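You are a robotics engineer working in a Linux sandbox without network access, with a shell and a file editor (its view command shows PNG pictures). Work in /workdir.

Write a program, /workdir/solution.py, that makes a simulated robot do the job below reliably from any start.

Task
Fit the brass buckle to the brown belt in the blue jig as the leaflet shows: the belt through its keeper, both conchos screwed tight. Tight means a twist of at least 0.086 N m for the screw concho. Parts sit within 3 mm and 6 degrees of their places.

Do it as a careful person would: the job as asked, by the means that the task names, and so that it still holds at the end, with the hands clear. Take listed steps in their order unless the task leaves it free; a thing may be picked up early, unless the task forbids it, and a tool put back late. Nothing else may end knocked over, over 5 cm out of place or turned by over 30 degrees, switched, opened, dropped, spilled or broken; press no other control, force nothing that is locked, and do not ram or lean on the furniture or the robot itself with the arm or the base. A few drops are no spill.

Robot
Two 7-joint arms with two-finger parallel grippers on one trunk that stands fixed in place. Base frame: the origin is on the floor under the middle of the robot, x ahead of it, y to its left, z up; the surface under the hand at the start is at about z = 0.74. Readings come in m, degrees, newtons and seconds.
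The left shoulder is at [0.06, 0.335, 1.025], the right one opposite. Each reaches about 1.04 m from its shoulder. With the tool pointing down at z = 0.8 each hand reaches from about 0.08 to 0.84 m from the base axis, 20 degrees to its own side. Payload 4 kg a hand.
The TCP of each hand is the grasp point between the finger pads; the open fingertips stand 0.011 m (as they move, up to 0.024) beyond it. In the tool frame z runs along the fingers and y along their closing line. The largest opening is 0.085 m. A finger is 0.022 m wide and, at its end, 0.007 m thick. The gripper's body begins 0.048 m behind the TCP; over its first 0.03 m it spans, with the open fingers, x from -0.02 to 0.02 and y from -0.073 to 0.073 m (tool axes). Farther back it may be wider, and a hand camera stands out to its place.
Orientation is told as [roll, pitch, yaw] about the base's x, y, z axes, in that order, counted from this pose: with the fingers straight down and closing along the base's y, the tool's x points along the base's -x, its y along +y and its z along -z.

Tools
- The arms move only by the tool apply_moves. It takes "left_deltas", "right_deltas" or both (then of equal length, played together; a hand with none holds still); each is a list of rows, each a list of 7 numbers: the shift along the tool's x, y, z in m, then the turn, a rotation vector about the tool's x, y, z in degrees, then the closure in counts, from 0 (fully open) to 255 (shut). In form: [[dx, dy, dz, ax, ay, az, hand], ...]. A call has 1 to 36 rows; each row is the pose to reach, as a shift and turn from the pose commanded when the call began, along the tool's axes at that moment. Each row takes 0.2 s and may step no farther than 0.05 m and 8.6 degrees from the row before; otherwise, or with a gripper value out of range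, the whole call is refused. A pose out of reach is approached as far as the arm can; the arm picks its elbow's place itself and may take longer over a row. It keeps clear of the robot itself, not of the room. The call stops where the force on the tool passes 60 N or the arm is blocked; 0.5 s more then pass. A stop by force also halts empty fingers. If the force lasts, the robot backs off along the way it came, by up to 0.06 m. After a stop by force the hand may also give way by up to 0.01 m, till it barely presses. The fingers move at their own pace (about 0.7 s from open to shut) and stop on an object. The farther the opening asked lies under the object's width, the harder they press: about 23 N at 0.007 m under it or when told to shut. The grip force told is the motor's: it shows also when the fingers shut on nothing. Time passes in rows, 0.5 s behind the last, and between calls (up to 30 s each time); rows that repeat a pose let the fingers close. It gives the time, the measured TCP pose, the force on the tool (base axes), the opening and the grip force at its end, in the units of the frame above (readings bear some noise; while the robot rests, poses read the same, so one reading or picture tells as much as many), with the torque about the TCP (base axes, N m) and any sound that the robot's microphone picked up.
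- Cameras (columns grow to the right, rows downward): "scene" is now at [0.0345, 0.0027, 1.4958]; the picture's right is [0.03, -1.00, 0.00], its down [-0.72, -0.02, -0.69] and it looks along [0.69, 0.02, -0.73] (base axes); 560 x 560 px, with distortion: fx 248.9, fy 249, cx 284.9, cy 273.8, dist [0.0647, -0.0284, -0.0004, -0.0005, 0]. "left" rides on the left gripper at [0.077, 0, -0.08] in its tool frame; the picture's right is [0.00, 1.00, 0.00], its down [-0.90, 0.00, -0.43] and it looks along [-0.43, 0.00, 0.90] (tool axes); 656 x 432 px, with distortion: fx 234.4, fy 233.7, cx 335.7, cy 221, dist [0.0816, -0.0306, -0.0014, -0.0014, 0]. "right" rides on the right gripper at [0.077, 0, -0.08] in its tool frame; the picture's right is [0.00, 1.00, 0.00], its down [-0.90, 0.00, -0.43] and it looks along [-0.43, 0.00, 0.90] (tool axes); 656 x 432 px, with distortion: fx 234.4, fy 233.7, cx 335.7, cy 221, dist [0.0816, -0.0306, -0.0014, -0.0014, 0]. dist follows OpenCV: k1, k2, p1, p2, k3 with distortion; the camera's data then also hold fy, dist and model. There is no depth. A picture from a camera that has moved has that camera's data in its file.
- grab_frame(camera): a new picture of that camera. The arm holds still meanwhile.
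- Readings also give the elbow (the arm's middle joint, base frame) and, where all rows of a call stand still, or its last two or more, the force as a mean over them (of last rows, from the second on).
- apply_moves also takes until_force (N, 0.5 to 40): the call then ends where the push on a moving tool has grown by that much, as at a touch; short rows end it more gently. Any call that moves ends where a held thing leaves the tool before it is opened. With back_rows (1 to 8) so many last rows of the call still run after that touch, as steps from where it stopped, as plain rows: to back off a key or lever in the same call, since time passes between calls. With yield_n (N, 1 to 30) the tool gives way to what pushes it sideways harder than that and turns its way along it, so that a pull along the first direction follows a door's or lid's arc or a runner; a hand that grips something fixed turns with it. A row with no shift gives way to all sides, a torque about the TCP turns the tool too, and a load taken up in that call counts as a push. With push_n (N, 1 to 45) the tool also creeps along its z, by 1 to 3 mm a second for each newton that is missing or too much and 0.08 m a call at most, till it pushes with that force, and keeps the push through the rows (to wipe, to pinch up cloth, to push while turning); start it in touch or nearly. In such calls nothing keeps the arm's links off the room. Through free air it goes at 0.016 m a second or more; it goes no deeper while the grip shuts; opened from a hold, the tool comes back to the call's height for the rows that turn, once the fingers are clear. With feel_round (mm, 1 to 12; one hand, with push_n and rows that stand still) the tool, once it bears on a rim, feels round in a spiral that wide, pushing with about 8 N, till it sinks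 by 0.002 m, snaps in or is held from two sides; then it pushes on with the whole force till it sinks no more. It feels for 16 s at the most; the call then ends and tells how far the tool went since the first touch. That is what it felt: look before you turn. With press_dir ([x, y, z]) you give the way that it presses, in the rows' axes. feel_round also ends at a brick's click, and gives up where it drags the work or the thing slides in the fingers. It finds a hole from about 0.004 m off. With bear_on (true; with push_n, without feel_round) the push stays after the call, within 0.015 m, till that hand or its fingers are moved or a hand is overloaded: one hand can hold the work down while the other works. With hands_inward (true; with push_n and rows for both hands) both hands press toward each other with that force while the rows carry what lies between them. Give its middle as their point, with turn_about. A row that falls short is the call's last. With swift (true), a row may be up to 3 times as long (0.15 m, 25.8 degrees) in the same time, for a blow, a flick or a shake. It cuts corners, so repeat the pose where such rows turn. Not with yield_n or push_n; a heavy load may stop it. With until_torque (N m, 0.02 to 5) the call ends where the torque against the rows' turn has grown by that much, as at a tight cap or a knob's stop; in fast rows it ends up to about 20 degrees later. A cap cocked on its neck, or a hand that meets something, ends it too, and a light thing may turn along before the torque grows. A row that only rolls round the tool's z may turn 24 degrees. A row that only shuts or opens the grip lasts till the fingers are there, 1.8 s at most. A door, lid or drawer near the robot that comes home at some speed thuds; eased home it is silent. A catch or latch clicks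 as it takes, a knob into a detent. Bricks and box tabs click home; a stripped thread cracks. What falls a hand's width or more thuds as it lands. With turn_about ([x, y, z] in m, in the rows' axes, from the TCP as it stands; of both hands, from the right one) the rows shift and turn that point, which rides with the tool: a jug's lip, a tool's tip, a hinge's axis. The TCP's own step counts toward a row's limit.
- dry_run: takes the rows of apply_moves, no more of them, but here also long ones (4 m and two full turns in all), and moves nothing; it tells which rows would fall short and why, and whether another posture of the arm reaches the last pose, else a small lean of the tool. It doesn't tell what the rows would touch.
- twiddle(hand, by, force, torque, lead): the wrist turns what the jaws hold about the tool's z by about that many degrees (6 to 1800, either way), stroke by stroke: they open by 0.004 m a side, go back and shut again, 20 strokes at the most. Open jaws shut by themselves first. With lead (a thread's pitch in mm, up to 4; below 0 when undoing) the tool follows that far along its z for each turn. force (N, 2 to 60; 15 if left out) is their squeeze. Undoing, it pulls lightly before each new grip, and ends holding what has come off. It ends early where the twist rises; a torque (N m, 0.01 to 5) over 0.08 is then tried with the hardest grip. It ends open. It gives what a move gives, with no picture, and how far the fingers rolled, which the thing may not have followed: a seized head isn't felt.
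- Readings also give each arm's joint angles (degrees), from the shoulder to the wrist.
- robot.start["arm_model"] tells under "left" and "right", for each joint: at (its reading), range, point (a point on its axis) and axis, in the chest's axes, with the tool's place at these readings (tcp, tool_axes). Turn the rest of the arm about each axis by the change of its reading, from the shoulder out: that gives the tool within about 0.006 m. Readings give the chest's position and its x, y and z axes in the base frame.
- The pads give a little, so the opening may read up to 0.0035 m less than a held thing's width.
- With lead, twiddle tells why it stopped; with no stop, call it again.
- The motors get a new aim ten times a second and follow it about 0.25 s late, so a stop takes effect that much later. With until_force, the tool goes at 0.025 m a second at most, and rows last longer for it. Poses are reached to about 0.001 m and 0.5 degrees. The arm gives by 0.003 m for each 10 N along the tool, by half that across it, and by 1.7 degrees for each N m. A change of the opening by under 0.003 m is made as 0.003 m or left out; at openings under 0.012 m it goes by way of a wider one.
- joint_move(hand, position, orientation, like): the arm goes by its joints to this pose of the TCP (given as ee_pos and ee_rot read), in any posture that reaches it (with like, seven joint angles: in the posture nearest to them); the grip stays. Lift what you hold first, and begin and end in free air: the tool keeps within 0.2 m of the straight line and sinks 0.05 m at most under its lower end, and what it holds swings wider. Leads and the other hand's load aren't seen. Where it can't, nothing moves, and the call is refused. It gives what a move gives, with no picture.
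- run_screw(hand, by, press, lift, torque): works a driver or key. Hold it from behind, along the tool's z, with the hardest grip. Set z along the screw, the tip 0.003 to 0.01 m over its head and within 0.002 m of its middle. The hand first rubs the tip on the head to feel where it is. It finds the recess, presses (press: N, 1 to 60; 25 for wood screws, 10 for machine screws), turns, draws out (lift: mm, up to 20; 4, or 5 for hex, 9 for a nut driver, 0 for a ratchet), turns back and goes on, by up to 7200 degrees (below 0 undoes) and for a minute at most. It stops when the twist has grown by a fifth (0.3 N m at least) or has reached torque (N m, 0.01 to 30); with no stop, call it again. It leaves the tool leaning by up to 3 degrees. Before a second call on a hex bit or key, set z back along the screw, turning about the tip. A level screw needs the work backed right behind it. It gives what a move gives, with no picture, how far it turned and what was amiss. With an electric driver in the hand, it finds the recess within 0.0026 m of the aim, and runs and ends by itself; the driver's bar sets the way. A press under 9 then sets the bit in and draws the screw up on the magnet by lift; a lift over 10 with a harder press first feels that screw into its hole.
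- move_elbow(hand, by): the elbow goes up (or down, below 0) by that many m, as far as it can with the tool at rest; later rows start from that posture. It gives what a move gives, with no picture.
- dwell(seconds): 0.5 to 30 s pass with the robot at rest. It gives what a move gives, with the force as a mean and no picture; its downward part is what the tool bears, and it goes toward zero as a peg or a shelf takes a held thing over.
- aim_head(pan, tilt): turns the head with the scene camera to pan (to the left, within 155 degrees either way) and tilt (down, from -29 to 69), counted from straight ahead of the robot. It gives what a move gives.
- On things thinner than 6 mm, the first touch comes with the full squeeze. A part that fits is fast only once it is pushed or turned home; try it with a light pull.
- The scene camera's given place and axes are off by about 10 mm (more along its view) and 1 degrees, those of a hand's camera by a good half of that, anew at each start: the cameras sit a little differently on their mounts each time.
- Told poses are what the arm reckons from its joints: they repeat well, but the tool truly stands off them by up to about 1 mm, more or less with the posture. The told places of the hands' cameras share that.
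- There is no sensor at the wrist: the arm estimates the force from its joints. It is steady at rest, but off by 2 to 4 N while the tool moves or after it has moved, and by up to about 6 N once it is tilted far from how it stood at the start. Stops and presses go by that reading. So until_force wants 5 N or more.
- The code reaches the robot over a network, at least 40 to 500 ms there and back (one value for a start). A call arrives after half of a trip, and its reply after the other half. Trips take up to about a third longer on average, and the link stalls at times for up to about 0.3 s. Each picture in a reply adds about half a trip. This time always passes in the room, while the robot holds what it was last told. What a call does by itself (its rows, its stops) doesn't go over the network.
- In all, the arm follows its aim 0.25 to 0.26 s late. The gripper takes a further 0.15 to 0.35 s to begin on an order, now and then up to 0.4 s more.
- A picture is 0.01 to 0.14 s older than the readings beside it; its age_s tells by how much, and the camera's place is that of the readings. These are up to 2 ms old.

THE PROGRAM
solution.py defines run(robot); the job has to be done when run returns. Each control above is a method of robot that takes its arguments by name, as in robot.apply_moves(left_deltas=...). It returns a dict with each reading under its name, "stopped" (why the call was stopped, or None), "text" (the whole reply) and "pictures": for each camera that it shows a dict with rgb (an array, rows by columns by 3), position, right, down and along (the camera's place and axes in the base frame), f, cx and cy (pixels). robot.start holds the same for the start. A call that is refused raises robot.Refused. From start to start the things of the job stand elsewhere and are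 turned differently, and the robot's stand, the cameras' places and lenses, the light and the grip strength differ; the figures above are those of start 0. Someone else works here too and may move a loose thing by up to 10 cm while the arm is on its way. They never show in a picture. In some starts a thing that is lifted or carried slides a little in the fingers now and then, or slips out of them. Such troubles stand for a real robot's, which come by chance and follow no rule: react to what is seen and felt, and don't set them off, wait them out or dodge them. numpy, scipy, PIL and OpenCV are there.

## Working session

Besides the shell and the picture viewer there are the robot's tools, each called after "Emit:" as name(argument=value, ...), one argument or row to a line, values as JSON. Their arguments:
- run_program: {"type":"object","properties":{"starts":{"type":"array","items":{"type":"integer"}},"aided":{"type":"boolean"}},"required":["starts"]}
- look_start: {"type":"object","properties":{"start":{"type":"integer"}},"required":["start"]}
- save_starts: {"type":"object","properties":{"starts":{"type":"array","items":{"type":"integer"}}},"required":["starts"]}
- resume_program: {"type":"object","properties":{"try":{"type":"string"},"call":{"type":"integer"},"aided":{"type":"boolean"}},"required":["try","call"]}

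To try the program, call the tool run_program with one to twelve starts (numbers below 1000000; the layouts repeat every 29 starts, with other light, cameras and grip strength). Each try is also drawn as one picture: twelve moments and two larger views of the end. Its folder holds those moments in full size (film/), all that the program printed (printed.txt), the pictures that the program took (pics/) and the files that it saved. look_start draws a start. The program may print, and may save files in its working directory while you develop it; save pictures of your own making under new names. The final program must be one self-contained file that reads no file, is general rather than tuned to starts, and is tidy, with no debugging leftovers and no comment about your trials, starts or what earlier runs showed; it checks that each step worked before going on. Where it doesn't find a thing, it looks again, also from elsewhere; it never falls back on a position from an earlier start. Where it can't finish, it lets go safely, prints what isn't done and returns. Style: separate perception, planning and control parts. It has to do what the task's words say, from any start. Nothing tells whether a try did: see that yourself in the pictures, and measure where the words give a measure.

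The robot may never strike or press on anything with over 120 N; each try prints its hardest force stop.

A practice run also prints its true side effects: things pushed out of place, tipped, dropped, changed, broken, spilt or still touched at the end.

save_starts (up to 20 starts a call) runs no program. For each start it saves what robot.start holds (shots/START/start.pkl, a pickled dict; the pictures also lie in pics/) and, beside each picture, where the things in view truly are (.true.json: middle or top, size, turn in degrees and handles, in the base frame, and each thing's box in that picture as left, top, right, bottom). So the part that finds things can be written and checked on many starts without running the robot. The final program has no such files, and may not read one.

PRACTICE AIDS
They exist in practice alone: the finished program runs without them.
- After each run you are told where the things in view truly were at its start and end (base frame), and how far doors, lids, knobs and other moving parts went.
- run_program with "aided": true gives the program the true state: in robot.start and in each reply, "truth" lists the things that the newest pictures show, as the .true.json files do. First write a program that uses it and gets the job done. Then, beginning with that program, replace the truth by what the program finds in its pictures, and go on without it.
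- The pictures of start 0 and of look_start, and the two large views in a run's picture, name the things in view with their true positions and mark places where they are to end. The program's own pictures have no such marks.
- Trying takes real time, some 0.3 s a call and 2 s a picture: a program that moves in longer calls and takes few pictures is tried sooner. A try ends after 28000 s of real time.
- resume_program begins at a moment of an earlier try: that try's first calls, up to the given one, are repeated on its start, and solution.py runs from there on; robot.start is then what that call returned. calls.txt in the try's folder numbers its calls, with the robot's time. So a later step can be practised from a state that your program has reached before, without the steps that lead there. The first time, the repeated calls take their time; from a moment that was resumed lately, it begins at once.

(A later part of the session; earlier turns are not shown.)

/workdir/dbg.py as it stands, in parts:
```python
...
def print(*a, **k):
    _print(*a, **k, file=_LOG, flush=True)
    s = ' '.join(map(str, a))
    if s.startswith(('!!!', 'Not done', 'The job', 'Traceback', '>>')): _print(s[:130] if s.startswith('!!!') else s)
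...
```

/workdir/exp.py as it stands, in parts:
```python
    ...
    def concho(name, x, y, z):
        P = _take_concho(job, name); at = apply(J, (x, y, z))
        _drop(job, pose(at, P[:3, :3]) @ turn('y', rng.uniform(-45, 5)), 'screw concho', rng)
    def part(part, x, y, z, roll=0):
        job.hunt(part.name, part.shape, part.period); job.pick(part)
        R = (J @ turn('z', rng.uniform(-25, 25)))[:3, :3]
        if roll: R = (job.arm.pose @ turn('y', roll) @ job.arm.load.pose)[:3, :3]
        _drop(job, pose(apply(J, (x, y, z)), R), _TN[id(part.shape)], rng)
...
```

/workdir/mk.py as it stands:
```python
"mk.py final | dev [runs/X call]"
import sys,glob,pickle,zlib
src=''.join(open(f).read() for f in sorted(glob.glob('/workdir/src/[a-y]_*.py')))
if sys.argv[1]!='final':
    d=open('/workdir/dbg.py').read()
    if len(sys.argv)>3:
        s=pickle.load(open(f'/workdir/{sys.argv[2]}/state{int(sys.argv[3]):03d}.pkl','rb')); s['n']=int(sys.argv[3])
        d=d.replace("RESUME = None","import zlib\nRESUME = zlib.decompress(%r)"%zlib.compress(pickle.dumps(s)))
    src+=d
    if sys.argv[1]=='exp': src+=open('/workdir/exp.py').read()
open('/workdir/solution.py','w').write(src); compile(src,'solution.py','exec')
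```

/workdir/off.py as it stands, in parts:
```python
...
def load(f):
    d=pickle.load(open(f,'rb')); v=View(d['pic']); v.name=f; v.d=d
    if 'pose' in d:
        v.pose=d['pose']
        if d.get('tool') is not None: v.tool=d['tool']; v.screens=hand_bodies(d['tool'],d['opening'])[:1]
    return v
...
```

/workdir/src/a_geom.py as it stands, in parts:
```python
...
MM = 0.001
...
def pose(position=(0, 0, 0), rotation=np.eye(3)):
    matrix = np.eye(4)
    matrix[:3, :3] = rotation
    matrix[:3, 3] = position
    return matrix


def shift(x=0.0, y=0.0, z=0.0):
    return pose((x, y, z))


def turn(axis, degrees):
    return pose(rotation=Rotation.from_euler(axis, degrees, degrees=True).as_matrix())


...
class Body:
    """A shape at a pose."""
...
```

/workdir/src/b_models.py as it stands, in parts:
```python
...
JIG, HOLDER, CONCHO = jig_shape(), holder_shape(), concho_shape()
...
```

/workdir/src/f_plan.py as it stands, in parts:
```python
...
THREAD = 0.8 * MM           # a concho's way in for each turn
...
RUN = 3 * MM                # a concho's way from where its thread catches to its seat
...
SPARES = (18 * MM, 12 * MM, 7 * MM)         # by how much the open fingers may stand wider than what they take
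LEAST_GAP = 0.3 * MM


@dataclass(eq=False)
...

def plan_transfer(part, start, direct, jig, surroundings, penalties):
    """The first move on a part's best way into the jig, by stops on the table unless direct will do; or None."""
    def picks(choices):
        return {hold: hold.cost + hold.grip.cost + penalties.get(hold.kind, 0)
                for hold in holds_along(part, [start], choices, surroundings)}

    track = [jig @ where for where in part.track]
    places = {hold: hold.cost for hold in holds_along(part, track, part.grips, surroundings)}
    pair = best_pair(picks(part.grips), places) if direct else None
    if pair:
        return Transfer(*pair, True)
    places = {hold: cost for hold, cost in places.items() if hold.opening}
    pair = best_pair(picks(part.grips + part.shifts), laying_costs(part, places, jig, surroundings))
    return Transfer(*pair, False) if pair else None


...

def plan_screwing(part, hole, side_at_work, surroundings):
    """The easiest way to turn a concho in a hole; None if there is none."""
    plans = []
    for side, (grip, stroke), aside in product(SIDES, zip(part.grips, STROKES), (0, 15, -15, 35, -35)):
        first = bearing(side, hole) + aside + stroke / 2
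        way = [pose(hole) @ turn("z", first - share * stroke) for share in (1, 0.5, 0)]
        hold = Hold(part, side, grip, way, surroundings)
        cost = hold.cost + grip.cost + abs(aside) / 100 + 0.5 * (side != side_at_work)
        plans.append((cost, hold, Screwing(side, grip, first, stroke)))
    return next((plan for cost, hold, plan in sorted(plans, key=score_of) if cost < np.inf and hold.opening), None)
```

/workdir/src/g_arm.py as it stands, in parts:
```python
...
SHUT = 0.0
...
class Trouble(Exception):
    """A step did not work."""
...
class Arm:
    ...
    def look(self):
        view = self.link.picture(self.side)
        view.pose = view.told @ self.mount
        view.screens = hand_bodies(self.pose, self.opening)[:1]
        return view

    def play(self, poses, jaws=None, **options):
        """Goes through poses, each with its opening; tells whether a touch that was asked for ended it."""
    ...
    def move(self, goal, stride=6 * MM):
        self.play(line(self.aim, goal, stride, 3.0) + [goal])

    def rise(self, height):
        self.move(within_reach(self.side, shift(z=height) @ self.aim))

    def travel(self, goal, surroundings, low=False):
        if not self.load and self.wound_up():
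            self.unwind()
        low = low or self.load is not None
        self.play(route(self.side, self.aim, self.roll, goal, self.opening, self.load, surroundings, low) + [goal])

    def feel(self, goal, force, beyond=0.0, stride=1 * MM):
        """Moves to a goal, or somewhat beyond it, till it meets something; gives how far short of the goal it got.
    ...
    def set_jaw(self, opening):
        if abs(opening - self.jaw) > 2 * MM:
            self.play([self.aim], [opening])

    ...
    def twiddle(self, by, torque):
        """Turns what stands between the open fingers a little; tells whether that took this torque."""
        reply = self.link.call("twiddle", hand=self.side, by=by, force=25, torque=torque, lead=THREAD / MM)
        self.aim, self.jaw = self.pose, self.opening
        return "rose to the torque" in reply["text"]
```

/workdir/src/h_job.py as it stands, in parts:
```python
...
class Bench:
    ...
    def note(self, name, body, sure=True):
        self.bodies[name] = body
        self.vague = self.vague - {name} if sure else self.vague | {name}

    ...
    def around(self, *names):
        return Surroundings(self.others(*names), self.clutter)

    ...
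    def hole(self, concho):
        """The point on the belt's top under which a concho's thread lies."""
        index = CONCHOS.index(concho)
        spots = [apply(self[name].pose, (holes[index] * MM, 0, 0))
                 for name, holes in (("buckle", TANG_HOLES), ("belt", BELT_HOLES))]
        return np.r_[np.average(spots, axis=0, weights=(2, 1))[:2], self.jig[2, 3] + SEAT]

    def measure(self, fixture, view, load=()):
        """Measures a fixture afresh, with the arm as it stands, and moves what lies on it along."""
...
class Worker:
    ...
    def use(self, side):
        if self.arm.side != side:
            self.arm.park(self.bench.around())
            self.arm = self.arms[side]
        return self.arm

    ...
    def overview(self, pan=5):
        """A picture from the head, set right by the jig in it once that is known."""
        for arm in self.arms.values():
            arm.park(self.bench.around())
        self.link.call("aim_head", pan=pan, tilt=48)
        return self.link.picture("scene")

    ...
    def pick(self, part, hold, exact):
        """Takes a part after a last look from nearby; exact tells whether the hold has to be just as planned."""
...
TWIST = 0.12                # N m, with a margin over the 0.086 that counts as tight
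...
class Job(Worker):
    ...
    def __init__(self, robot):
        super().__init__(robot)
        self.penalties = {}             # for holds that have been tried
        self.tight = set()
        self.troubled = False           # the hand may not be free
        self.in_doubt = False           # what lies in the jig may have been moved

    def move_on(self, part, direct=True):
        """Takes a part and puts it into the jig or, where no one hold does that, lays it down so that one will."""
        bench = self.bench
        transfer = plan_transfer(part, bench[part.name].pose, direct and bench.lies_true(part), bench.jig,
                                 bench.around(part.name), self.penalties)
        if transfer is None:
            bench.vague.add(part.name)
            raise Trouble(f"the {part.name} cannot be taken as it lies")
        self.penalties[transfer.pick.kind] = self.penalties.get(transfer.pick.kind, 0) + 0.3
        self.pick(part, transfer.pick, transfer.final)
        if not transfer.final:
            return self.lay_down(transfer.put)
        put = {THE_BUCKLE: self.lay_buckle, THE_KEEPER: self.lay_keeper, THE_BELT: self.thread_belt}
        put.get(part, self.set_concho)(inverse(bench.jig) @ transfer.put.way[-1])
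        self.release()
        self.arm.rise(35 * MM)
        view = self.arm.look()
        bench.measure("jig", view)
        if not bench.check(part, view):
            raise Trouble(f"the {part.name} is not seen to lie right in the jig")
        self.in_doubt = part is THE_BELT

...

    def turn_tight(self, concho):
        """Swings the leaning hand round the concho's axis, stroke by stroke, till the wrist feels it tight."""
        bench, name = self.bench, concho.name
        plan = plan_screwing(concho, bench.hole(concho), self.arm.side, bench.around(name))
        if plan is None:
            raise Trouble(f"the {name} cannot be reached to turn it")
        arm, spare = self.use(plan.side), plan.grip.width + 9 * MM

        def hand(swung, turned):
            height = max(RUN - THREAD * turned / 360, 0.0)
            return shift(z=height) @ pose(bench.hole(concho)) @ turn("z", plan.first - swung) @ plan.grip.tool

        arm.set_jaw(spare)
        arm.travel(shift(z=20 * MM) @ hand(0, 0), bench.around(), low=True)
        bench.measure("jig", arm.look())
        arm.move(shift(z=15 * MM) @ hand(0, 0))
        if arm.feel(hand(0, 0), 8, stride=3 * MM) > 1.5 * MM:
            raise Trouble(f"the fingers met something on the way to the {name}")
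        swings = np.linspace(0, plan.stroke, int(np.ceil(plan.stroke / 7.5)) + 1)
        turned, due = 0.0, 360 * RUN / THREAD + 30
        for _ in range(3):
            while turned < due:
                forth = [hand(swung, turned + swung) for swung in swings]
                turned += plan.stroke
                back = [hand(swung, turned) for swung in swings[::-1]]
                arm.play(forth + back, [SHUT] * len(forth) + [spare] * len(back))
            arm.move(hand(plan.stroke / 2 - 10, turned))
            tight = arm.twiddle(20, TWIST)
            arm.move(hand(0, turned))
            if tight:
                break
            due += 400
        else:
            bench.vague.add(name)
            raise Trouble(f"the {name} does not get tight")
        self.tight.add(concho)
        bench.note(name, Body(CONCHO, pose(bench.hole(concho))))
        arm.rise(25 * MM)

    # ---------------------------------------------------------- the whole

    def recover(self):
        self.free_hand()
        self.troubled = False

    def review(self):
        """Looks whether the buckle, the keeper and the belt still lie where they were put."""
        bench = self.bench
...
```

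```bash
cd /workdir; grep -h "twiddle\|rolled" runs/*/log.txt runs/*/printed.txt | sed 's/.*o[0-9.]*\/[0-9]* //' | cut -c1-220 | sed 's/[0-9.]\+/N/g' | sort | uniq -c | sort -rn | head -12; for r in runs/02[0-3]*; do echo $r; grep -h "twiddle\|plan screwing" $r/log.txt | sed 's/ \[.*o\([0-9.]*\/[0-9]*\)/ \1/' | cut -c1-200; done
```

```text
     16 fingers rolled: N strokes: N
     14 fingers rolled: N strokes: N stopped: the twist at the wrist rose to the torque asked for
      5 N r tw [N, -N, N] [-N, -N, -N] err [N, -N, N] F [N, N, N] T [-N, -N, -N] o N N hardest press of base, trunk or arm so far: N N stops so far: N fingers rolled: N strokes:
      2 N r tw [N, -N, N] [N, -N, -N] err [N, -N, -N] F [N, N, N] T [-N, N, -N] o N N fingers rolled: N strokes: N
      2 N r tw [N, -N, N] [N, -N, -N] err [N, -N, -N] F [N, N, N] T [-N, -N, -N] o N N fingers rolled: N strokes: N
      2 N r tw N [N, -N, N] [N, N, -N] err [N, N, N] F [N, N, N] T [-N, N, -N] o N N fingers rolled: N strokes: N stopped: the twist at the wrist rose to the torque asked for
      1 fingers rolled: N
      1 N r tw [N, -N, N] [N, -N, -N] err [N, N, -N] F [N, N, N] T [-N, N, -N] o N N fingers rolled: N strokes: N
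      1 N r tw [N, -N, N] [N, -N, -N] err [N, N, -N] F [N, -N, N] T [-N, N, -N] o N N fingers rolled: N strokes: N
      1 N r tw [N, -N, N] [N, -N, -N] err [N, -N, -N] F [N, N, N] T [-N, -N, -N] o N N fingers rolled: N strokes: N stopped: the twist at the wrist rose to the torque asked for
      1 N r tw [N, -N, N] [N, -N, -N] err [N, -N, -N] F [-N, -N, N] T [N, -N, -N] o N N fingers rolled: N strokes: N
      1 N r tw [N, -N, N] [-N, -N, -N] err [N, -N, N] F [N, N, N] T [-N, -N, -N] o N N the right forearm leant on something, up to N N hardest press of base, trunk or arm so far: N
runs/020_start1
#152 412s l screw_in.turn_tight.twiddle 32.4/0 fingers rolled: 2.0 strokes: 2 stopped: the twist at the wrist rose to the torque asked for
#186 562s l screw_in.turn_tight.twiddle 32.4/0 fingers rolled: 1.0 strokes: 2 stopped: the twist at the wrist rose to the torque asked for
runs/020_start2
#171 461s r screw_in.turn_tight.twiddle 32.4/0 fingers rolled: 1.0 strokes: 2 stopped: the twist at the wrist rose to the torque asked for
#202 609s r screw_in.turn_tight.twiddle 32.4/0 fingers rolled: 7.0 strokes: 2 stopped: the twist at the wrist rose to the torque asked for
runs/020_start3
runs/020_start4
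runs/021_start10
runs/021_start5
runs/021_start6
runs/021_start7
runs/021_start8
runs/021_start9
runs/022_start10
runs/022_start11
runs/022_start12
runs/022_start13
runs/022_start14
runs/022_start15
runs/022_start16
runs/022_start8
runs/023_start3
     plan screwing ('right', 18, 80, 100)
#196 567s r turn_tight.twiddle 32.4/0 fingers rolled: 1.0 strokes: 2 stopped: the twist at the wrist rose to the torque asked for
     plan screwing ('right', 14, 82, 110)
#233 734s r turn_tight.twiddle 32.4/0 fingers rolled: 1.0 strokes: 2 stopped: the twist at the wrist rose to the torque asked for
runs/023_start4
     plan screwing ('right', 18, 80, 100)
     plan screwing ('right', 18, 80, 100)
     plan screwing ('right', 18, 80, 100)
     plan screwing ('right', 18, 80, 100)
     plan screwing ('right', 18, 80, 100)
     plan screwing ('right', 18, 80, 100)
     plan screwing ('right', 18, 80, 100)
     plan screwing ('right', 18, 80, 100)
     plan screwing ('right', 18, 80, 100)
     plan screwing ('right', 18, 80, 100)
     plan screwing ('right', 18, 80, 100)
     plan screwing ('right', 18, 80, 100)
     plan screwing ('right', 18, 80, 100)
     plan screwing ('right', 18, 80, 100)
     plan screwing ('right', 18, 80, 100)
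```

```bash
cd /workdir; grep -h "twiddle\|plan screwing" runs/019*/log.txt | cut -c1-220; echo; grep -v "^ " runs/019*/log.txt | awk '/^#[0-9]+/{n=substr($1,2)+0} n>=152&&n<=215' | sed -E 's/ j\[[^]]*\]//; s/, /,/g' | grep -v LOOK | cut -c1-200 | head -50; grep -h "concho" runs/019*/log.txt | cut -c1-200 | head -40
```

```text
#162 419s r screw_in.twiddle [703.2, -3.6, 798.1] [-4.9, 13.0, -163.6] j[11, 51, -15] F[0.4, 1.4, 1.6] o32.8/0 fingers rolled: 20.0 strokes: 1
#170 450s r screw_in.twiddle [702.9, -3.8, 796.5] [-5.0, 13.1, -163.7] j[8, 50, -13] F[-0.5, 1.5, 1.1] o32.8/0 fingers rolled: 20.0 strokes: 1
#182 495s r screw_in.twiddle [702.8, -3.2, 796.2] [-5.0, 12.8, -163.7] j[6, 51, -12] F[0.8, 1.2, 1.1] o32.8/0 fingers rolled: 20.0 strokes: 1
#194 541s r screw_in.twiddle [702.4, -3.0, 794.6] [-5.0, 13.3, -163.6] j[5, 50, -11] F[1.1, 1.5, 0.1] o32.8/0 fingers rolled: 20.0 strokes: 1
#204 584s r screw_in.twiddle [702.7, -3.7, 795.3] [-1.3, 14.1, -147.2] j[7, 50, 4] F[1.5, 1.5, 1.9] o32.8/0 fingers rolled: 2.0 strokes: 2 stopped: the twist at the wrist rose to the torque asked for
#208 598s r screw_in.twiddle [703.0, -3.8, 796.1] [-4.8, 13.0, -163.5] j[3, 51, -10] F[1.0, 0.8, 1.5] o32.8/0 fingers rolled: 20.0 strokes: 1
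#212 614s r screw_in.twiddle [702.9, -3.7, 795.1] [-5.0, 13.2, -163.6] j[2, 50, -10] F[0.4, 1.3, 0.9] o32.8/0 fingers rolled: 20.0 strokes: 1
#216 628s r screw_in.twiddle [702.5, -4.1, 795.1] [-4.5, 13.2, -163.6] j[1, 50, -10] F[1.6, 0.8, 1.5] o32.8/0 fingers rolled: 20.0 strokes: 1
#220 643s r screw_in.twiddle [703.3, -3.5, 795.0] [-5.1, 13.2, -163.5] j[0, 50, -9] F[0.7, 0.3, 0.0] o32.8/0 fingers rolled: 20.0 strokes: 1

#152 397s r screw_in.line_up.move [703.8,-12.4,801.0] [-0.3,30.1,-98.1] F[2.7,0.9,1.1] o22.0/23
#154 399s r screw_in.line_up.move [703.9,-11.4,802.0] [-0.3,30.1,-98.1] F[2.0,0.7,1.9] o22.0/23
#155 402s r screw_in.sink.touch_down.feel [704.2,-12.3,797.8] [-0.4,30.5,-98.2] F[2.0,-1.0,1.4] o22.0/23 stopped in row 11 (right hand): force
#156 404s r screw_in.sink.touch_down.feel [703.7,-10.7,798.4] [0.0,30.3,-98.0] F[1.4,0.5,1.8] o22.0/23 stopped in row 6 (right hand): force
#157 405s r screw_in.sink.move [704.5,-13.2,802.5] [0.1,30.4,-98.0] F[1.7,0.5,1.4] o22.0/23
#158 408s r screw_in.sink.touch_down.feel [703.5,-11.9,794.0] [0.0,30.4,-98.0] F[1.4,1.8,2.0] o21.6/23 stopped in row 12 (right hand): force
#159 409s r screw_in.release.let_go.set_jaw [703.6,-13.8,793.9] [0.0,30.4,-98.0] F[2.5,1.0,1.9] o30.8/0
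#161 414s r screw_in.move [703.5,-3.9,797.9] [-0.1,13.9,-142.9] F[1.5,0.2,1.3] o30.8/0
#162 419s r screw_in.twiddle [703.2,-3.6,798.1] [-4.9,13.0,-163.6] F[0.4,1.4,1.6] o32.8/0 fingers rolled: 20.0 strokes: 1
#163 424s r screw_in.move [704.2,-4.4,797.7] [0.0,13.8,-98.1] F[0.5,0.2,1.3] o32.8/0
#165 432s r screw_in [704.1,-4.8,799.2] [0.2,13.9,-98.1] F[0.9,0.1,1.2] o30.4/0
#167 440s r screw_in [704.7,-4.7,797.6] [-0.2,14.1,-98.2] F[1.6,0.0,2.2] o30.8/0
#169 445s r screw_in.move [703.4,-4.3,796.6] [0.1,13.9,-143.0] F[1.3,0.5,1.5] o30.8/0
#170 450s r screw_in.twiddle [702.9,-3.8,796.5] [-5.0,13.1,-163.7] F[-0.5,1.5,1.1] o32.8/0 fingers rolled: 20.0 strokes: 1
#171 455s r screw_in.move [704.1,-4.7,797.5] [0.3,13.9,-97.8] F[1.6,1.4,1.2] o32.8/0
#173 463s r screw_in [704.8,-4.6,797.7] [0.0,14.1,-97.7] F[0.9,0.4,1.6] o30.8/0
#175 470s r screw_in [703.9,-4.8,796.6] [0.1,13.8,-98.1] F[0.8,0.4,1.2] o30.4/0
#177 478s r screw_in [704.7,-5.9,796.8] [-0.1,14.1,-98.3] F[0.9,0.9,1.1] o30.4/0
#179 486s r screw_in [704.1,-4.6,796.8] [0.0,13.8,-98.3] F[1.1,0.4,1.0] o30.4/0
#181 490s r screw_in.move [703.1,-3.5,796.4] [-0.3,13.8,-142.8] F[2.0,1.4,1.2] o30.4/0
#182 495s r screw_in.twiddle [702.8,-3.2,796.2] [-5.0,12.8,-163.7] F[0.8,1.2,1.1] o32.8/0 fingers rolled: 20.0 strokes: 1
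#183 500s r screw_in.move [704.5,-4.7,796.8] [0.3,14.2,-97.9] F[1.5,0.5,1.2] o32.8/0
#185 508s r screw_in [704.6,-5.1,797.7] [0.1,14.1,-98.0] F[2.2,0.0,1.2] o30.8/0
#187 516s r screw_in [705.1,-5.3,795.2] [0.1,14.0,-97.9] F[0.8,0.1,0.9] o30.8/0
#189 524s r screw_in [704.9,-4.9,796.0] [0.1,14.0,-97.8] F[2.0,0.8,1.0] o30.4/0
#191 531s r screw_in [704.0,-4.5,795.8] [-0.3,13.9,-98.3] F[1.7,-0.5,1.5] o30.4/0
#193 536s r screw_in.move [702.7,-3.2,795.1] [0.2,14.1,-143.2] F[1.3,0.8,2.0] o30.8/0
#194 541s r screw_in.twiddle [702.4,-3.0,794.6] [-5.0,13.3,-163.6] F[1.1,1.5,0.1] o32.8/0 fingers rolled: 20.0 strokes: 1
#195 546s r screw_in.move [704.3,-5.1,796.4] [0.0,13.8,-98.1] F[1.0,0.0,0.6] o32.8/0
#197 554s r screw_in [704.6,-5.3,794.9] [-0.1,13.9,-98.1] F[0.8,1.2,0.6] o30.8/0
#199 561s r screw_in [705.0,-4.5,795.3] [0.3,13.9,-97.9] F[2.0,0.3,1.8] o30.8/0
#201 569s r screw_in [704.7,-4.7,794.8] [-0.3,14.1,-98.2] F[1.2,1.3,0.7] o30.8/0
#203 573s r screw_in.move [702.5,-3.8,795.2] [-0.1,13.9,-143.0] F[0.8,0.0,1.3] o30.8/0
#204 584s r screw_in.twiddle [702.7,-3.7,795.3] [-1.3,14.1,-147.2] F[1.5,1.5,1.9] o32.8/0 fingers rolled: 2.0 strokes: 2 stopped: the twist at the wrist rose to the torque asked for
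#205 588s r screw_in.move [704.0,-4.7,794.5] [0.0,13.8,-98.3] F[1.6,0.2,2.0] o32.8/0
#207 593s r screw_in.move [703.6,-3.2,795.4] [0.0,13.8,-143.4] F[1.5,1.0,1.6] o32.8/0
#208 598s r screw_in.twiddle [703.0,-3.8,796.1] [-4.8,13.0,-163.5] F[1.0,0.8,1.5] o32.8/0 fingers rolled: 20.0 strokes: 1
#209 603s r screw_in.move [703.9,-5.2,795.1] [0.1,13.9,-98.4] F[1.7,0.8,0.6] o32.8/0
#211 607s r screw_in.move [702.3,-3.0,795.6] [0.0,14.3,-142.9] F[2.0,0.5,0.7] o32.8/0
#212 614s r screw_in.twiddle [702.9,-3.7,795.1] [-5.0,13.2,-163.6] F[0.4,1.3,0.9] o32.8/0 fingers rolled: 20.0 strokes: 1
#213 619s r screw_in.move [704.0,-4.3,795.1] [0.2,14.1,-98.1] F[1.7,-0.4,0.6] o32.8/0
#215 623s r screw_in.move [702.8,-3.9,795.0] [0.0,13.7,-142.7] F[0.8,0.3,2.0] o32.8/0
     plan concho ('right', 14, 6, 82, -28, 0.2)
     fit  concho m0.99 c0.97 [703.9, -265.9, 754.7] h5.7 t0.0 moved 0.5/0.0 | true [0.705, -0.266] z0.749 h-90.0 t0
     held concho m0.62 [703.9, -265.5, 772.6] h5.6 t0.9 d[-0.4, -0.1, -0.9] | true [0.705, -0.266] z0.767 h-90.0 t0
     held concho m0.46 [703.8, -2.2, 789.5] h81.9 t0.3 d[0.2, -0.1, -0.4] | true [0.705, -0.002] z0.784 h-14.0 t1
     held concho m0.34 SLID [705.6, -1.5, 780.4] h81.8 t15.4 d[4.4, 0.1, -16.2] | true [0.706, -0.002] z0.773 h-14.0 t1
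     held concho m0.49 [704.6, -3.5, 776.3] h82.1 t0.3 d[-2.1, -0.1, -0.0] | true [0.706, -0.003] z0.767 h-13.0 t16
```

```bash
cd /workdir; cat runs/013*/printed.txt | cut -c1-260 | tail -30; python3 - <<'E'
import pickle
v=pickle.load(open('runs/023_start4/v151.pkl','rb'))
for t in v['truth']: print(t)
E
```

```text
377 r  [698.0, -2.6, 802.7] [-0.4, 14.8, -170.1] err [-0.3, 0.1, 7.5] F [0.9, 1.3, 1.4] T [-0.17, 0.11, -0.15] o 0.0328 0.0
378 r jaw [698.0, -2.6, 802.6] [-0.4, 14.8, -170.1] err [-0.3, 0.1, 7.4] F [0.9, 1.3, 1.4] T [-0.17, 0.12, -0.15] o 0.0 18.6
382 r undo [706.1, -7.9, 802.3] [-0.1, 15.6, -70.0] err [-0.6, -0.4, 7.1] F [1.6, 0.0, 1.4] T [0.0, 0.23, 0.02] o 0.0 19.0
     [(38.0, [0.761, 0.779])]
392 r ut 0.14 4 [698.4, 0.6, 803.0] [-0.5, 14.4, 160.1] err [-0.2, 0.0, 7.8] F [-0.1, 0.9, 1.6] T [-0.04, 0.07, -0.18] o 0.0 18.0
     [(38.0, [0.761, 0.779])]
393 r rest [698.3, 0.6, 802.7] [-0.5, 14.4, 160.1] err [-0.3, 0.0, 7.5] F [-0.1, 0.9, 1.6] T [-0.04, 0.07, -0.18] o 0.0 18.5
     [(38.0, [0.761, 0.779])]
395 r jaw [698.2, 0.6, 802.8] [-0.7, 14.9, 160.1] err [-0.4, 0.0, 7.6] F [0.5, 0.0, 1.6] T [0.05, 0.16, -0.11] o 0.0328 0.2
396 r  [698.4, -2.8, 802.5] [-0.5, 15.1, -170.2] err [0.1, -0.1, 7.3] F [0.1, 0.5, 1.7] T [0.0, 0.09, -0.26] o 0.0328 0.1
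398 r jaw [698.4, -2.8, 802.6] [-0.5, 15.0, -170.2] err [0.1, -0.1, 7.4] F [0.1, 0.4, 1.6] T [-0.02, 0.08, -0.27] o 0.0 18.4
402 r undo [706.1, -7.6, 802.5] [0.1, 15.5, -69.8] err [-0.6, -0.1, 7.3] F [1.8, -0.1, 1.9] T [0.06, 0.24, -0.07] o 0.0 19.0
     [(38.0, [0.761, 0.779])]
408 r ut 0.1 8 [698.5, 0.2, 802.6] [-0.2, 14.6, 160.0] err [-0.1, -0.4, 7.4] F [0.2, 0.6, 2.2] T [0.04, 0.14, 0.0] o 0.0 18.6 stopped in row 21 (right hand): the torque grew by the amount asked; the commanded pose is now the measured one
     [(38.0, [0.761, 0.779])]
409 r rest [698.5, 0.3, 802.7] [-0.2, 14.6, 160.0] err [-0.1, -0.3, 7.5] F [0.3, 0.6, 2.1] T [0.05, 0.15, -0.01] o 0.0 18.3
     [(38.0, [0.761, 0.779])]
411 r jaw [698.5, 0.2, 802.7] [-0.2, 14.6, 160.0] err [-0.1, -0.4, 7.5] F [0.3, 0.7, 2.1] T [0.04, 0.17, -0.01] o 0.0328 0.1
412 r  [698.0, -3.1, 802.5] [-0.3, 14.8, -170.1] err [-0.3, -0.4, 7.3] F [1.1, 0.5, 2.1] T [0.06, 0.26, -0.09] o 0.0328 0.1
414 r jaw [698.0, -3.0, 802.6] [-0.3, 14.8, -170.1] err [-0.3, -0.3, 7.4] F [1.0, 0.5, 2.0] T [0.08, 0.24, -0.09] o 0.0 18.9
418 r undo [705.9, -7.8, 802.2] [-0.1, 15.6, -70.1] err [-0.8, -0.3, 7.0] F [0.9, 0.8, 2.1] T [-0.17, 0.17, -0.06] o 0.0 19.0
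     [(38.0, [0.761, 0.779])]
438 r ut 0.1 2 [698.0, 0.4, 802.2] [0.4, 13.9, 163.6] err [-0.6, -0.2, 7.0] F [0.2, 1.3, 1.6] T [-0.16, 0.1, -0.1] o 0.0 18.7 stopped in row 6 (right hand): the torque grew by the amount asked; the commanded pose is now the measured one
     [(38.0, [0.761, 0.779])]
439 r rest [698.1, 0.3, 802.7] [0.1, 14.4, 160.6] err [-0.5, -0.3, 7.5] F [0.0, 1.2, 1.2] T [-0.18, 0.09, -0.13] o 0.0 18.5
     [(38.0, [0.761, 0.779])]
440 r jaw [698.1, 0.2, 802.5] [0.1, 14.4, 160.1] err [-0.5, -0.4, 7.3] F [-0.4, 1.1, 1.5] T [-0.2, 0.05, -0.12] o 0.0328 0.0
   TRUTH brass buckle [0.705, 0.052, 0.765] -90.0 0 [0.76, 0.769]
   TRUTH drilled belt strap [0.706, -0.03, 0.797] -89.0 0 [0.764, 0.83]
   TRUTH screw concho [0.705, -0.002, 0.77] 38.0 0 [0.761, 0.779]
{'name': 'brass buckle', 'centre': [0.705, 0.052, 0.764], 'size': [0.136, 0.046, 0.009], 'yaw': -90.0, 'tilt': 0, 'foot_top_z': [0.76, 0.769]}
{'name': 'belt keeper', 'centre': [0.705, -0.038, 0.769], 'size': [0.012, 0.039, 0.015], 'yaw': -90.0, 'tilt': 0, 'foot_top_z': [0.761, 0.776]}
{'name': 'drilled belt strap', 'centre': [0.705, -0.031, 0.797], 'size': [0.199, 0.032, 0.066], 'yaw': -90.0, 'tilt': 0, 'foot_top_z': [0.764, 0.83]}
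{'name': 'screw concho', 'centre': [0.705, 0.042, 0.773], 'size': [0.022, 0.022, 0.018], 'yaw': -60.0, 'tilt': 0, 'foot_top_z': [0.763, 0.782]}
{'name': 'screw concho', 'centre': [0.705, -0.266, 0.758], 'size': [0.022, 0.022, 0.018], 'yaw': -90.0, 'tilt': 0, 'foot_top_z': [0.749, 0.767]}
{'name': 'brass buckle prong', 'centre': [0.705, 0.096, 0.771], 'moves': 'turns', 'axis': [1.0, 0.0, 0.0], 'pivot': [0.705, 0.073, 0.767], 'now': -0.0, 'shut_open': [0.0, 75.0]}
{'name': 'buckle leaflet', 'centre': [0.966, 0.005, 0.873], 'size': [0.42, 0.193, 0.265], 'yaw': -95.0, 'tilt': 0, 'foot_top_z': [0.74, 1.005]}
{'name': 'thumb nut', 'centre': [0.605, 0.55, 0.747], 'size': [0.026, 0.026, 0.014], 'yaw': -90.0, 'tilt': 0, 'foot_top_z': [0.74, 0.754]}
{'name': 'thumb nut', 'centre': [0.605, 0.475, 0.747], 'size': [0.026, 0.026, 0.014], 'yaw': -90.0, 'tilt': 0, 'foot_top_z': [0.74, 0.754]}
{'name': 'stop pin', 'centre': [0.68, 0.545, 0.761], 'size': [0.016, 0.016, 0.028], 'yaw': -90.0, 'tilt': 0, 'foot_top_z': [0.747, 0.775]}
{'name': 'drive punch', 'centre': [0.77, 0.423, 0.782], 'size': [0.01, 0.01, 0.072], 'yaw': -90.0, 'tilt': 0, 'foot_top_z': [0.746, 0.818]}
{'name': 'drive punch', 'centre': [0.77, 0.459, 0.782], 'size': [0.01, 0.01, 0.072], 'yaw': -90.0, 'tilt': 0, 'foot_top_z': [0.746, 0.818]}
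{'name': 'drive punch', 'centre': [0.77, 0.567, 0.782], 'size': [0.01, 0.01, 0.072], 'yaw': -90.0, 'tilt': 0, 'foot_top_z': [0.746, 0.818]}
{'name': 'drive punch', 'centre': [0.77, 0.531, 0.782], 'size': [0.01, 0.01, 0.072], 'yaw': -90.0, 'tilt': 0, 'foot_top_z': [0.746, 0.818]}
{'name': 'drive punch', 'centre': [0.77, 0.495, 0.782], 'size': [0.01, 0.01, 0.072], 'yaw': -90.0, 'tilt': 0, 'foot_top_z': [0.746, 0.818]}
```

```bash
cd /workdir; python3 - <<'E'
import pickle,glob
for f in sorted(glob.glob('runs/019_start0/v*.pkl')):
    v=pickle.load(open(f,'rb'))
    print(f[-8:], [(t['centre'],t['yaw'],t['foot_top_z']) for t in v['truth'] if t['name']=='screw concho' and t['centre'][1]>-0.1])
E
tail -25 runs/019_start0/printed.txt | cut -c1-300; sed -n 200,225p runs/019_start0/calls.txt | cut -c1-200; grep -n "twiddle" runs/019_start0/solution.py
```

```text
v142.pkl [([0.705, 0.042, 0.77], 90.0, [0.761, 0.779])]
v147.pkl [([0.705, 0.042, 0.77], 90.0, [0.761, 0.779])]
v149.pkl [([0.705, 0.042, 0.77], 90.0, [0.761, 0.779]), ([0.705, -0.002, 0.793], -14.0, [0.784, 0.803])]
v151.pkl [([0.705, 0.042, 0.77], 90.0, [0.761, 0.779]), ([0.706, -0.002, 0.782], -14.0, [0.773, 0.791])]
v153.pkl [([0.705, 0.042, 0.77], 90.0, [0.761, 0.779]), ([0.706, -0.003, 0.779], -13.0, [0.767, 0.791])]
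v160.pkl [([0.705, 0.041, 0.77], 90.0, [0.761, 0.779]), ([0.705, -0.003, 0.773], -16.0, [0.764, 0.782])]
v164.pkl [([0.705, 0.041, 0.77], 90.0, [0.761, 0.779]), ([0.705, -0.003, 0.773], -36.0, [0.764, 0.782])]
v166.pkl [([0.705, 0.041, 0.77], 90.0, [0.761, 0.779]), ([0.705, -0.003, 0.772], -141.0, [0.763, 0.782])]
v168.pkl [([0.705, 0.042, 0.77], 89.0, [0.761, 0.779]), ([0.705, -0.002, 0.772], 115.0, [0.763, 0.781])]
v172.pkl [([0.705, 0.042, 0.77], 90.0, [0.761, 0.779]), ([0.705, -0.002, 0.772], 96.0, [0.763, 0.781])]
v174.pkl [([0.705, 0.041, 0.77], 90.0, [0.761, 0.779]), ([0.705, -0.003, 0.772], -13.0, [0.763, 0.781])]
v176.pkl [([0.705, 0.041, 0.77], 89.0, [0.761, 0.779]), ([0.705, -0.003, 0.772], -122.0, [0.763, 0.781])]
v178.pkl [([0.705, 0.041, 0.77], 90.0, [0.761, 0.779]), ([0.705, -0.003, 0.771], 129.0, [0.762, 0.781])]
v180.pkl [([0.705, 0.042, 0.77], 89.0, [0.761, 0.779]), ([0.705, -0.002, 0.771], 20.0, [0.762, 0.78])]
v184.pkl [([0.705, 0.042, 0.77], 90.0, [0.761, 0.779]), ([0.705, -0.002, 0.771], 2.0, [0.762, 0.78])]
v186.pkl [([0.705, 0.041, 0.77], 90.0, [0.761, 0.779]), ([0.705, -0.003, 0.771], -106.0, [0.762, 0.78])]
v188.pkl [([0.705, 0.042, 0.77], 90.0, [0.761, 0.779]), ([0.705, -0.002, 0.771], 146.0, [0.762, 0.78])]
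v190.pkl [([0.705, 0.042, 0.77], 90.0, [0.761, 0.779]), ([0.705, -0.002, 0.77], 35.0, [0.761, 0.78])]
v192.pkl [([0.705, 0.042, 0.77], 89.0, [0.761, 0.779]), ([0.705, -0.002, 0.77], -72.0, [0.761, 0.779])]
v196.pkl [([0.705, 0.042, 0.77], 89.0, [0.761, 0.779]), ([0.705, -0.002, 0.77], -90.0, [0.761, 0.779])]
v198.pkl [([0.706, 0.042, 0.77], 90.0, [0.761, 0.779]), ([0.706, -0.002, 0.77], 161.0, [0.761, 0.779])]
v200.pkl [([0.705, 0.042, 0.77], 89.0, [0.761, 0.779]), ([0.705, -0.002, 0.77], 91.0, [0.761, 0.779])]
v202.pkl [([0.705, 0.042, 0.77], 89.0, [0.761, 0.779]), ([0.705, -0.002, 0.77], 90.0, [0.761, 0.779])]
v206.pkl [([0.705, 0.042, 0.77], 90.0, [0.761, 0.779]), ([0.705, -0.002, 0.77], 91.0, [0.761, 0.779])]
v210.pkl [([0.705, 0.042, 0.77], 90.0, [0.761, 0.779]), ([0.705, -0.002, 0.77], 91.0, [0.761, 0.779])]
v214.pkl [([0.705, 0.042, 0.77], 90.0, [0.761, 0.779]), ([0.705, -0.002, 0.77], 90.0, [0.761, 0.779])]
v218.pkl [([0.705, 0.042, 0.77], 89.0, [0.761, 0.779]), ([0.705, -0.002, 0.77], 90.0, [0.761, 0.779])]
v222.pkl [([0.705, 0.042, 0.77], 90.0, [0.761, 0.779]), ([0.705, -0.002, 0.77], 90.0, [0.761, 0.779])]
#210 LOOK right screw_in
    T [([0.705, 0.042, 0.77], 90.0, 0), ([0.705, -0.002, 0.77], 91.0, 0)]
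#211 607s r screw_in.move [702.3, -3.0, 795.6] [0.0, 14.3, -142.9] j[7, 50, 8] F[2.0, 0.5, 0.7] o32.8/0
#212 614s r screw_in.twiddle [702.9, -3.7, 795.1] [-5.0, 13.2, -163.6] j[2, 50, -10] F[0.4, 1.3, 0.9] o32.8/0 fingers rolled: 20.0 strokes: 1
    TW 1430.0 0.3 False
#213 619s r screw_in.move [704.0, -4.3, 795.1] [0.2, 14.1, -98.1] j[11, 64, 55] F[1.7, -0.4, 0.6] o32.8/0
#214 LOOK right screw_in
    T [([0.705, 0.042, 0.77], 90.0, 0), ([0.705, -0.002, 0.77], 90.0, 0)]
#215 623s r screw_in.move [702.8, -3.9, 795.0] [0.0, 13.7, -142.7] j[6, 51, 8] F[0.8, 0.3, 2.0] o32.8/0
#216 628s r screw_in.twiddle [702.5, -4.1, 795.1] [-4.5, 13.2, -163.6] j[1, 50, -10] F[1.6, 0.8, 1.5] o32.8/0 fingers rolled: 20.0 strokes: 1
    TW 1430.0 0.45 False
#217 633s r screw_in.move [704.0, -4.3, 794.4] [-0.2, 14.1, -98.2] j[10, 65, 56] F[1.8, 0.1, 1.8] o32.8/0
#218 LOOK right screw_in
    T [([0.705, 0.042, 0.77], 89.0, 0), ([0.705, -0.002, 0.77], 90.0, 0)]
#219 637s r screw_in.move [703.2, -3.7, 796.2] [-0.2, 14.0, -142.6] j[5, 50, 9] F[1.3, 0.8, 1.0] o32.8/0
#220 643s r screw_in.twiddle [703.3, -3.5, 795.0] [-5.1, 13.2, -163.5] j[0, 50, -9] F[0.7, 0.3, 0.0] o32.8/0 fingers rolled: 20.0 strokes: 1
    TW 1430.0 0.6 False
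#221 648s r screw_in.move [704.1, -4.6, 795.2] [-0.3, 13.7, -98.3] j[10, 65, 56] F[2.3, 1.0, 0.5] o32.8/0
#222 LOOK right screw_in
    T [([0.705, 0.042, 0.77], 90.0, 0), ([0.705, -0.002, 0.77], 90.0, 0)]
#223 650s r screw_in.rise.move [704.2, -4.6, 820.8] [-0.3, 13.7, -98.3] j[9, 68, 56] F[1.0, 0.4, 1.4] o32.8/0
=== STEP after call 223; missing: 0
#224 652s r free_hand.rise.move [704.1, -4.8, 850.8] [-0.3, 13.7, -98.3] j[9, 72, 55] F[1.2, 0.9, 0.5] o32.8/0
#225 658s r park.travel [400.8, -561.1, 997.6] [-0.1, 0.2, 145.3] j[-4, 67, 4] F[-0.2, 0.3, 0.5] o32.8/0
The job is done.
200 561.2 s grab_frame
201 568.7 s apply_moves
202 568.8 s grab_frame
203 572.7 s apply_moves
204 584.3 s twiddle
205 588.5 s apply_moves
206 588.6 s grab_frame
207 592.7 s apply_moves
208 598.2 s twiddle
209 603.4 s apply_moves
210 603.5 s grab_frame
211 607.4 s apply_moves
212 613.5 s twiddle
213 618.8 s apply_moves
214 618.9 s grab_frame
215 622.8 s apply_moves
216 628.0 s twiddle
217 633.2 s apply_moves
218 633.3 s grab_frame
219 637.2 s apply_moves
220 643.0 s twiddle
221 648.2 s apply_moves
222 648.4 s grab_frame
223 650.2 s apply_moves
224 652.3 s apply_moves
225 657.7 s apply_moves
1075:    def twiddle(self, by, torque):
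1077:        reply = self.link.call("twiddle", hand=self.side, by=by, force=15, torque=torque, lead=THREAD / MM)
1485:            tight = arm.twiddle(20, TWIST)
1682:        arm.move(hand(plan.first - stroke / 2 + 10, turned)); print('    TW', turned, torque, arm.twiddle(20, torque)); arm.move(hand(plan.first, turned)); tr()
```

```bash
cd /workdir; python3 - <<'E'
s=open('src/h_job.py').read()
a=s.index("    def turn_tight(self, concho):"); b=s.index("    # ---------------------------------------------------------- the whole")
s=s[:a]+'''    def turn_tight(self, concho):
        """Swings the leaning hand round the concho's axis, stroke by stroke, till the wrist feels it tight."""
        bench, name = self.bench, concho.name
        plan = plan_screwing(concho, bench.hole(concho), self.arm.side, bench.around(name), self.tries)
        if plan is None:
            raise Trouble(f"the {name} cannot be reached to turn it")
        arm, spare = self.use(plan.side), plan.grip.width + 9 * MM
        deeper = min(0.5 + 0.4 * self.tries[concho], 1.3) * MM      # pads that have too little of the head ride up
        self.tries.update([concho, (plan.side, plan.grip)])

        def hand(swung):
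            seat = shift(z=-deeper - THREAD * swung / 360) @ pose(bench.hole(concho))
            return seat @ turn("z", plan.first - swung) @ plan.grip.tool

        arm.set_jaw(spare)
        arm.travel(shift(z=22 * MM) @ hand(0), bench.around(), low=True)
        bench.measure("jig", arm.look())
        arm.move(shift(z=18 * MM) @ hand(0))
        if arm.feel(hand(0), 8, stride=3 * MM) > 2 * MM:
            raise Trouble(f"the fingers met something on the way to the {name}")
        stroke = [hand(swung) for swung in np.linspace(0, plan.stroke, int(np.ceil(plan.stroke / 7.5)) + 1)]
        for due in (360 * RUN / THREAD + 30, 400, 400):
            arm.move(stroke[0])
            for _ in np.arange(0, due, plan.stroke):
                arm.play(stroke + stroke[::-1], [SHUT] * len(stroke) + [spare] * len(stroke))
            arm.move(hand(plan.stroke / 2 - 10))
            if arm.twiddle(20, TWIST):
                self.tight.add(concho)
                bench.note(name, Body(CONCHO, pose(bench.hole(concho))))
                return arm.rise(25 * MM)
        bench.vague.add(name)
        raise Trouble(f"the {name} does not get tight")

'''+s[b:]
s=s.replace('''        self.penalties = {}             # for holds that have been tried
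''','''        self.tries = Counter()          # how often a hold has been tried, or a concho turned
''')
s=s.replace("bench.around(part.name), self.penalties)","bench.around(part.name), self.tries)")
s=s.replace("        self.penalties[transfer.pick.kind] = self.penalties.get(transfer.pick.kind, 0) + 0.3\n","        self.tries[transfer.pick.kind] += 1\n")
s=s.replace('"""A picture from the head, set right by the jig in it once that is known."""','"""A picture from the head, with both arms out of the way."""')
open('src/h_job.py','w').write(s)
s=open('src/f_plan.py').read()
s=s.replace("def plan_transfer(part, start, direct, jig, surroundings, penalties):","def plan_transfer(part, start, direct, jig, surroundings, tries):")
s=s.replace("hold.grip.cost + penalties.get(hold.kind, 0)","hold.grip.cost + RETRY * tries[hold.kind]")
s=s.replace("LEAST_GAP = 0.3 * MM\n","LEAST_GAP = 0.3 * MM\nRETRY = 0.3                                 # what a hold costs more for each time that it has been tried\n")
s=s.replace("def plan_screwing(part, hole, side_at_work, surroundings):","def plan_screwing(part, hole, side_at_work, surroundings, tries):")
s=s.replace("cost = hold.cost + grip.cost + abs(aside) / 100 + 0.5 * (side != side_at_work)","cost = hold.cost + grip.cost + abs(aside) / 100 + 0.5 * (side != side_at_work) + RETRY * tries[part, hold.kind]")
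open('src/f_plan.py','w').write(s)
s=open('src/h_job.py').read()
s=s.replace("self.tries.update([concho, (plan.side, plan.grip)])","self.tries.update([concho, (concho, (plan.side, plan.grip))])")
open('src/h_job.py','w').write(s)
E
head -30 src/a_geom.py; grep -n "penalties" src/*.py t13.py
```

```text
"""Fits the brass buckle to the brown belt in the blue jig.

The order is the leaflet's: buckle into the jig, keeper into its slot, belt
through the keeper, then both conchos.  Lengths are in m and angles in degrees
unless noted; a pose is a 4 x 4 matrix.
"""
from contextlib import suppress
from dataclasses import dataclass
from functools import cached_property, lru_cache, partial
from itertools import product
from operator import attrgetter, itemgetter

import cv2
import numpy as np
from numpy.linalg import inv as inverse
from scipy import ndimage
from scipy.optimize import least_squares
from scipy.spatial.transform import Rotation

MM = 0.001


# ============================================================== geometry

def pose(position=(0, 0, 0), rotation=np.eye(3)):
    matrix = np.eye(4)
    matrix[:3, :3] = rotation
    matrix[:3, 3] = position
    return matrix
```

```bash
cd /workdir; sed -i 's/(concho, (plan.side, plan.grip))/(concho, plan.side, plan.grip)/' src/h_job.py; sed -i 's/tries\[part, hold.kind\]/tries[part, side, grip]/' src/f_plan.py; sed -i 's/^from contextlib import suppress/from collections import Counter\nfrom contextlib import suppress/' src/a_geom.py; sed -i 's/, {})/, Counter())/' t13.py; python3 mk.py dev runs/023_start4 151 && echo ok
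```

```text
ok
```

Emit:
resume_program(
  try="023_start4",
  call=151,
  aided=true,
)

```text
start 4: the program ran to its end; ended at 776 s after 85 calls; force stops 0; side effects: none; picture: runs/024_start4/film.png
truly, at the start (base frame, m): brass buckle middle [0.537, 0.115, 0.744], turned -80.0 degrees; belt keeper middle [0.79, -0.019, 0.747], turned -94.0 degrees; drilled belt strap middle [0.547, -0.123, 0.773], turned -123.0 degrees; screw concho middle [0.705, -0.214, 0.758], turned -90.0 degrees; screw concho middle [0.705, -0.266, 0.758], turned -90.0 degrees; brass buckle prong middle [0.529, 0.159, 0.751], turned to -0.0 degrees (shut 0.0, open 75.0)
truly, at the end (base frame, m): brass buckle middle [0.705, 0.052, 0.765], turned -89.0 degrees; belt keeper middle [0.705, -0.038, 0.769], turned -90.0 degrees; drilled belt strap middle [0.706, -0.031, 0.797], turned -89.0 degrees; screw concho middle [0.705, 0.042, 0.77], turned 41.0 degrees; screw concho middle [0.705, -0.002, 0.77], turned 28.0 degrees; thumb nut middle [0.605, 0.55, 0.747], turned -90.0 degrees; thumb nut middle [0.605, 0.475, 0.747], turned -90.0 degrees; stop pin middle [0.68, 0.545, 0.761], turned -90.0 degrees; drive punch middle [0.77, 0.567, 0.782], turned -90.0 degrees; drive punch middle [0.77, 0.531, 0.782], turned -90.0 degrees; drive punch middle [0.77, 0.495, 0.782], turned -90.0 degrees; drive punch middle [0.77, 0.459, 0.782], turned -90.0 degrees; drive punch middle [0.77, 0.423, 0.782], turned -90.0 degrees
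truly, parts that move: brass buckle prong turns from 0 (shut) to 75 (open) degrees: -0 at the start, -0 to -0 on the way, -0 at the end
!!! TROUBLE at 170: stopped in row 6 (right hand): the held thing left the tool; the commanded pose is now the measured one
The job is done.
```

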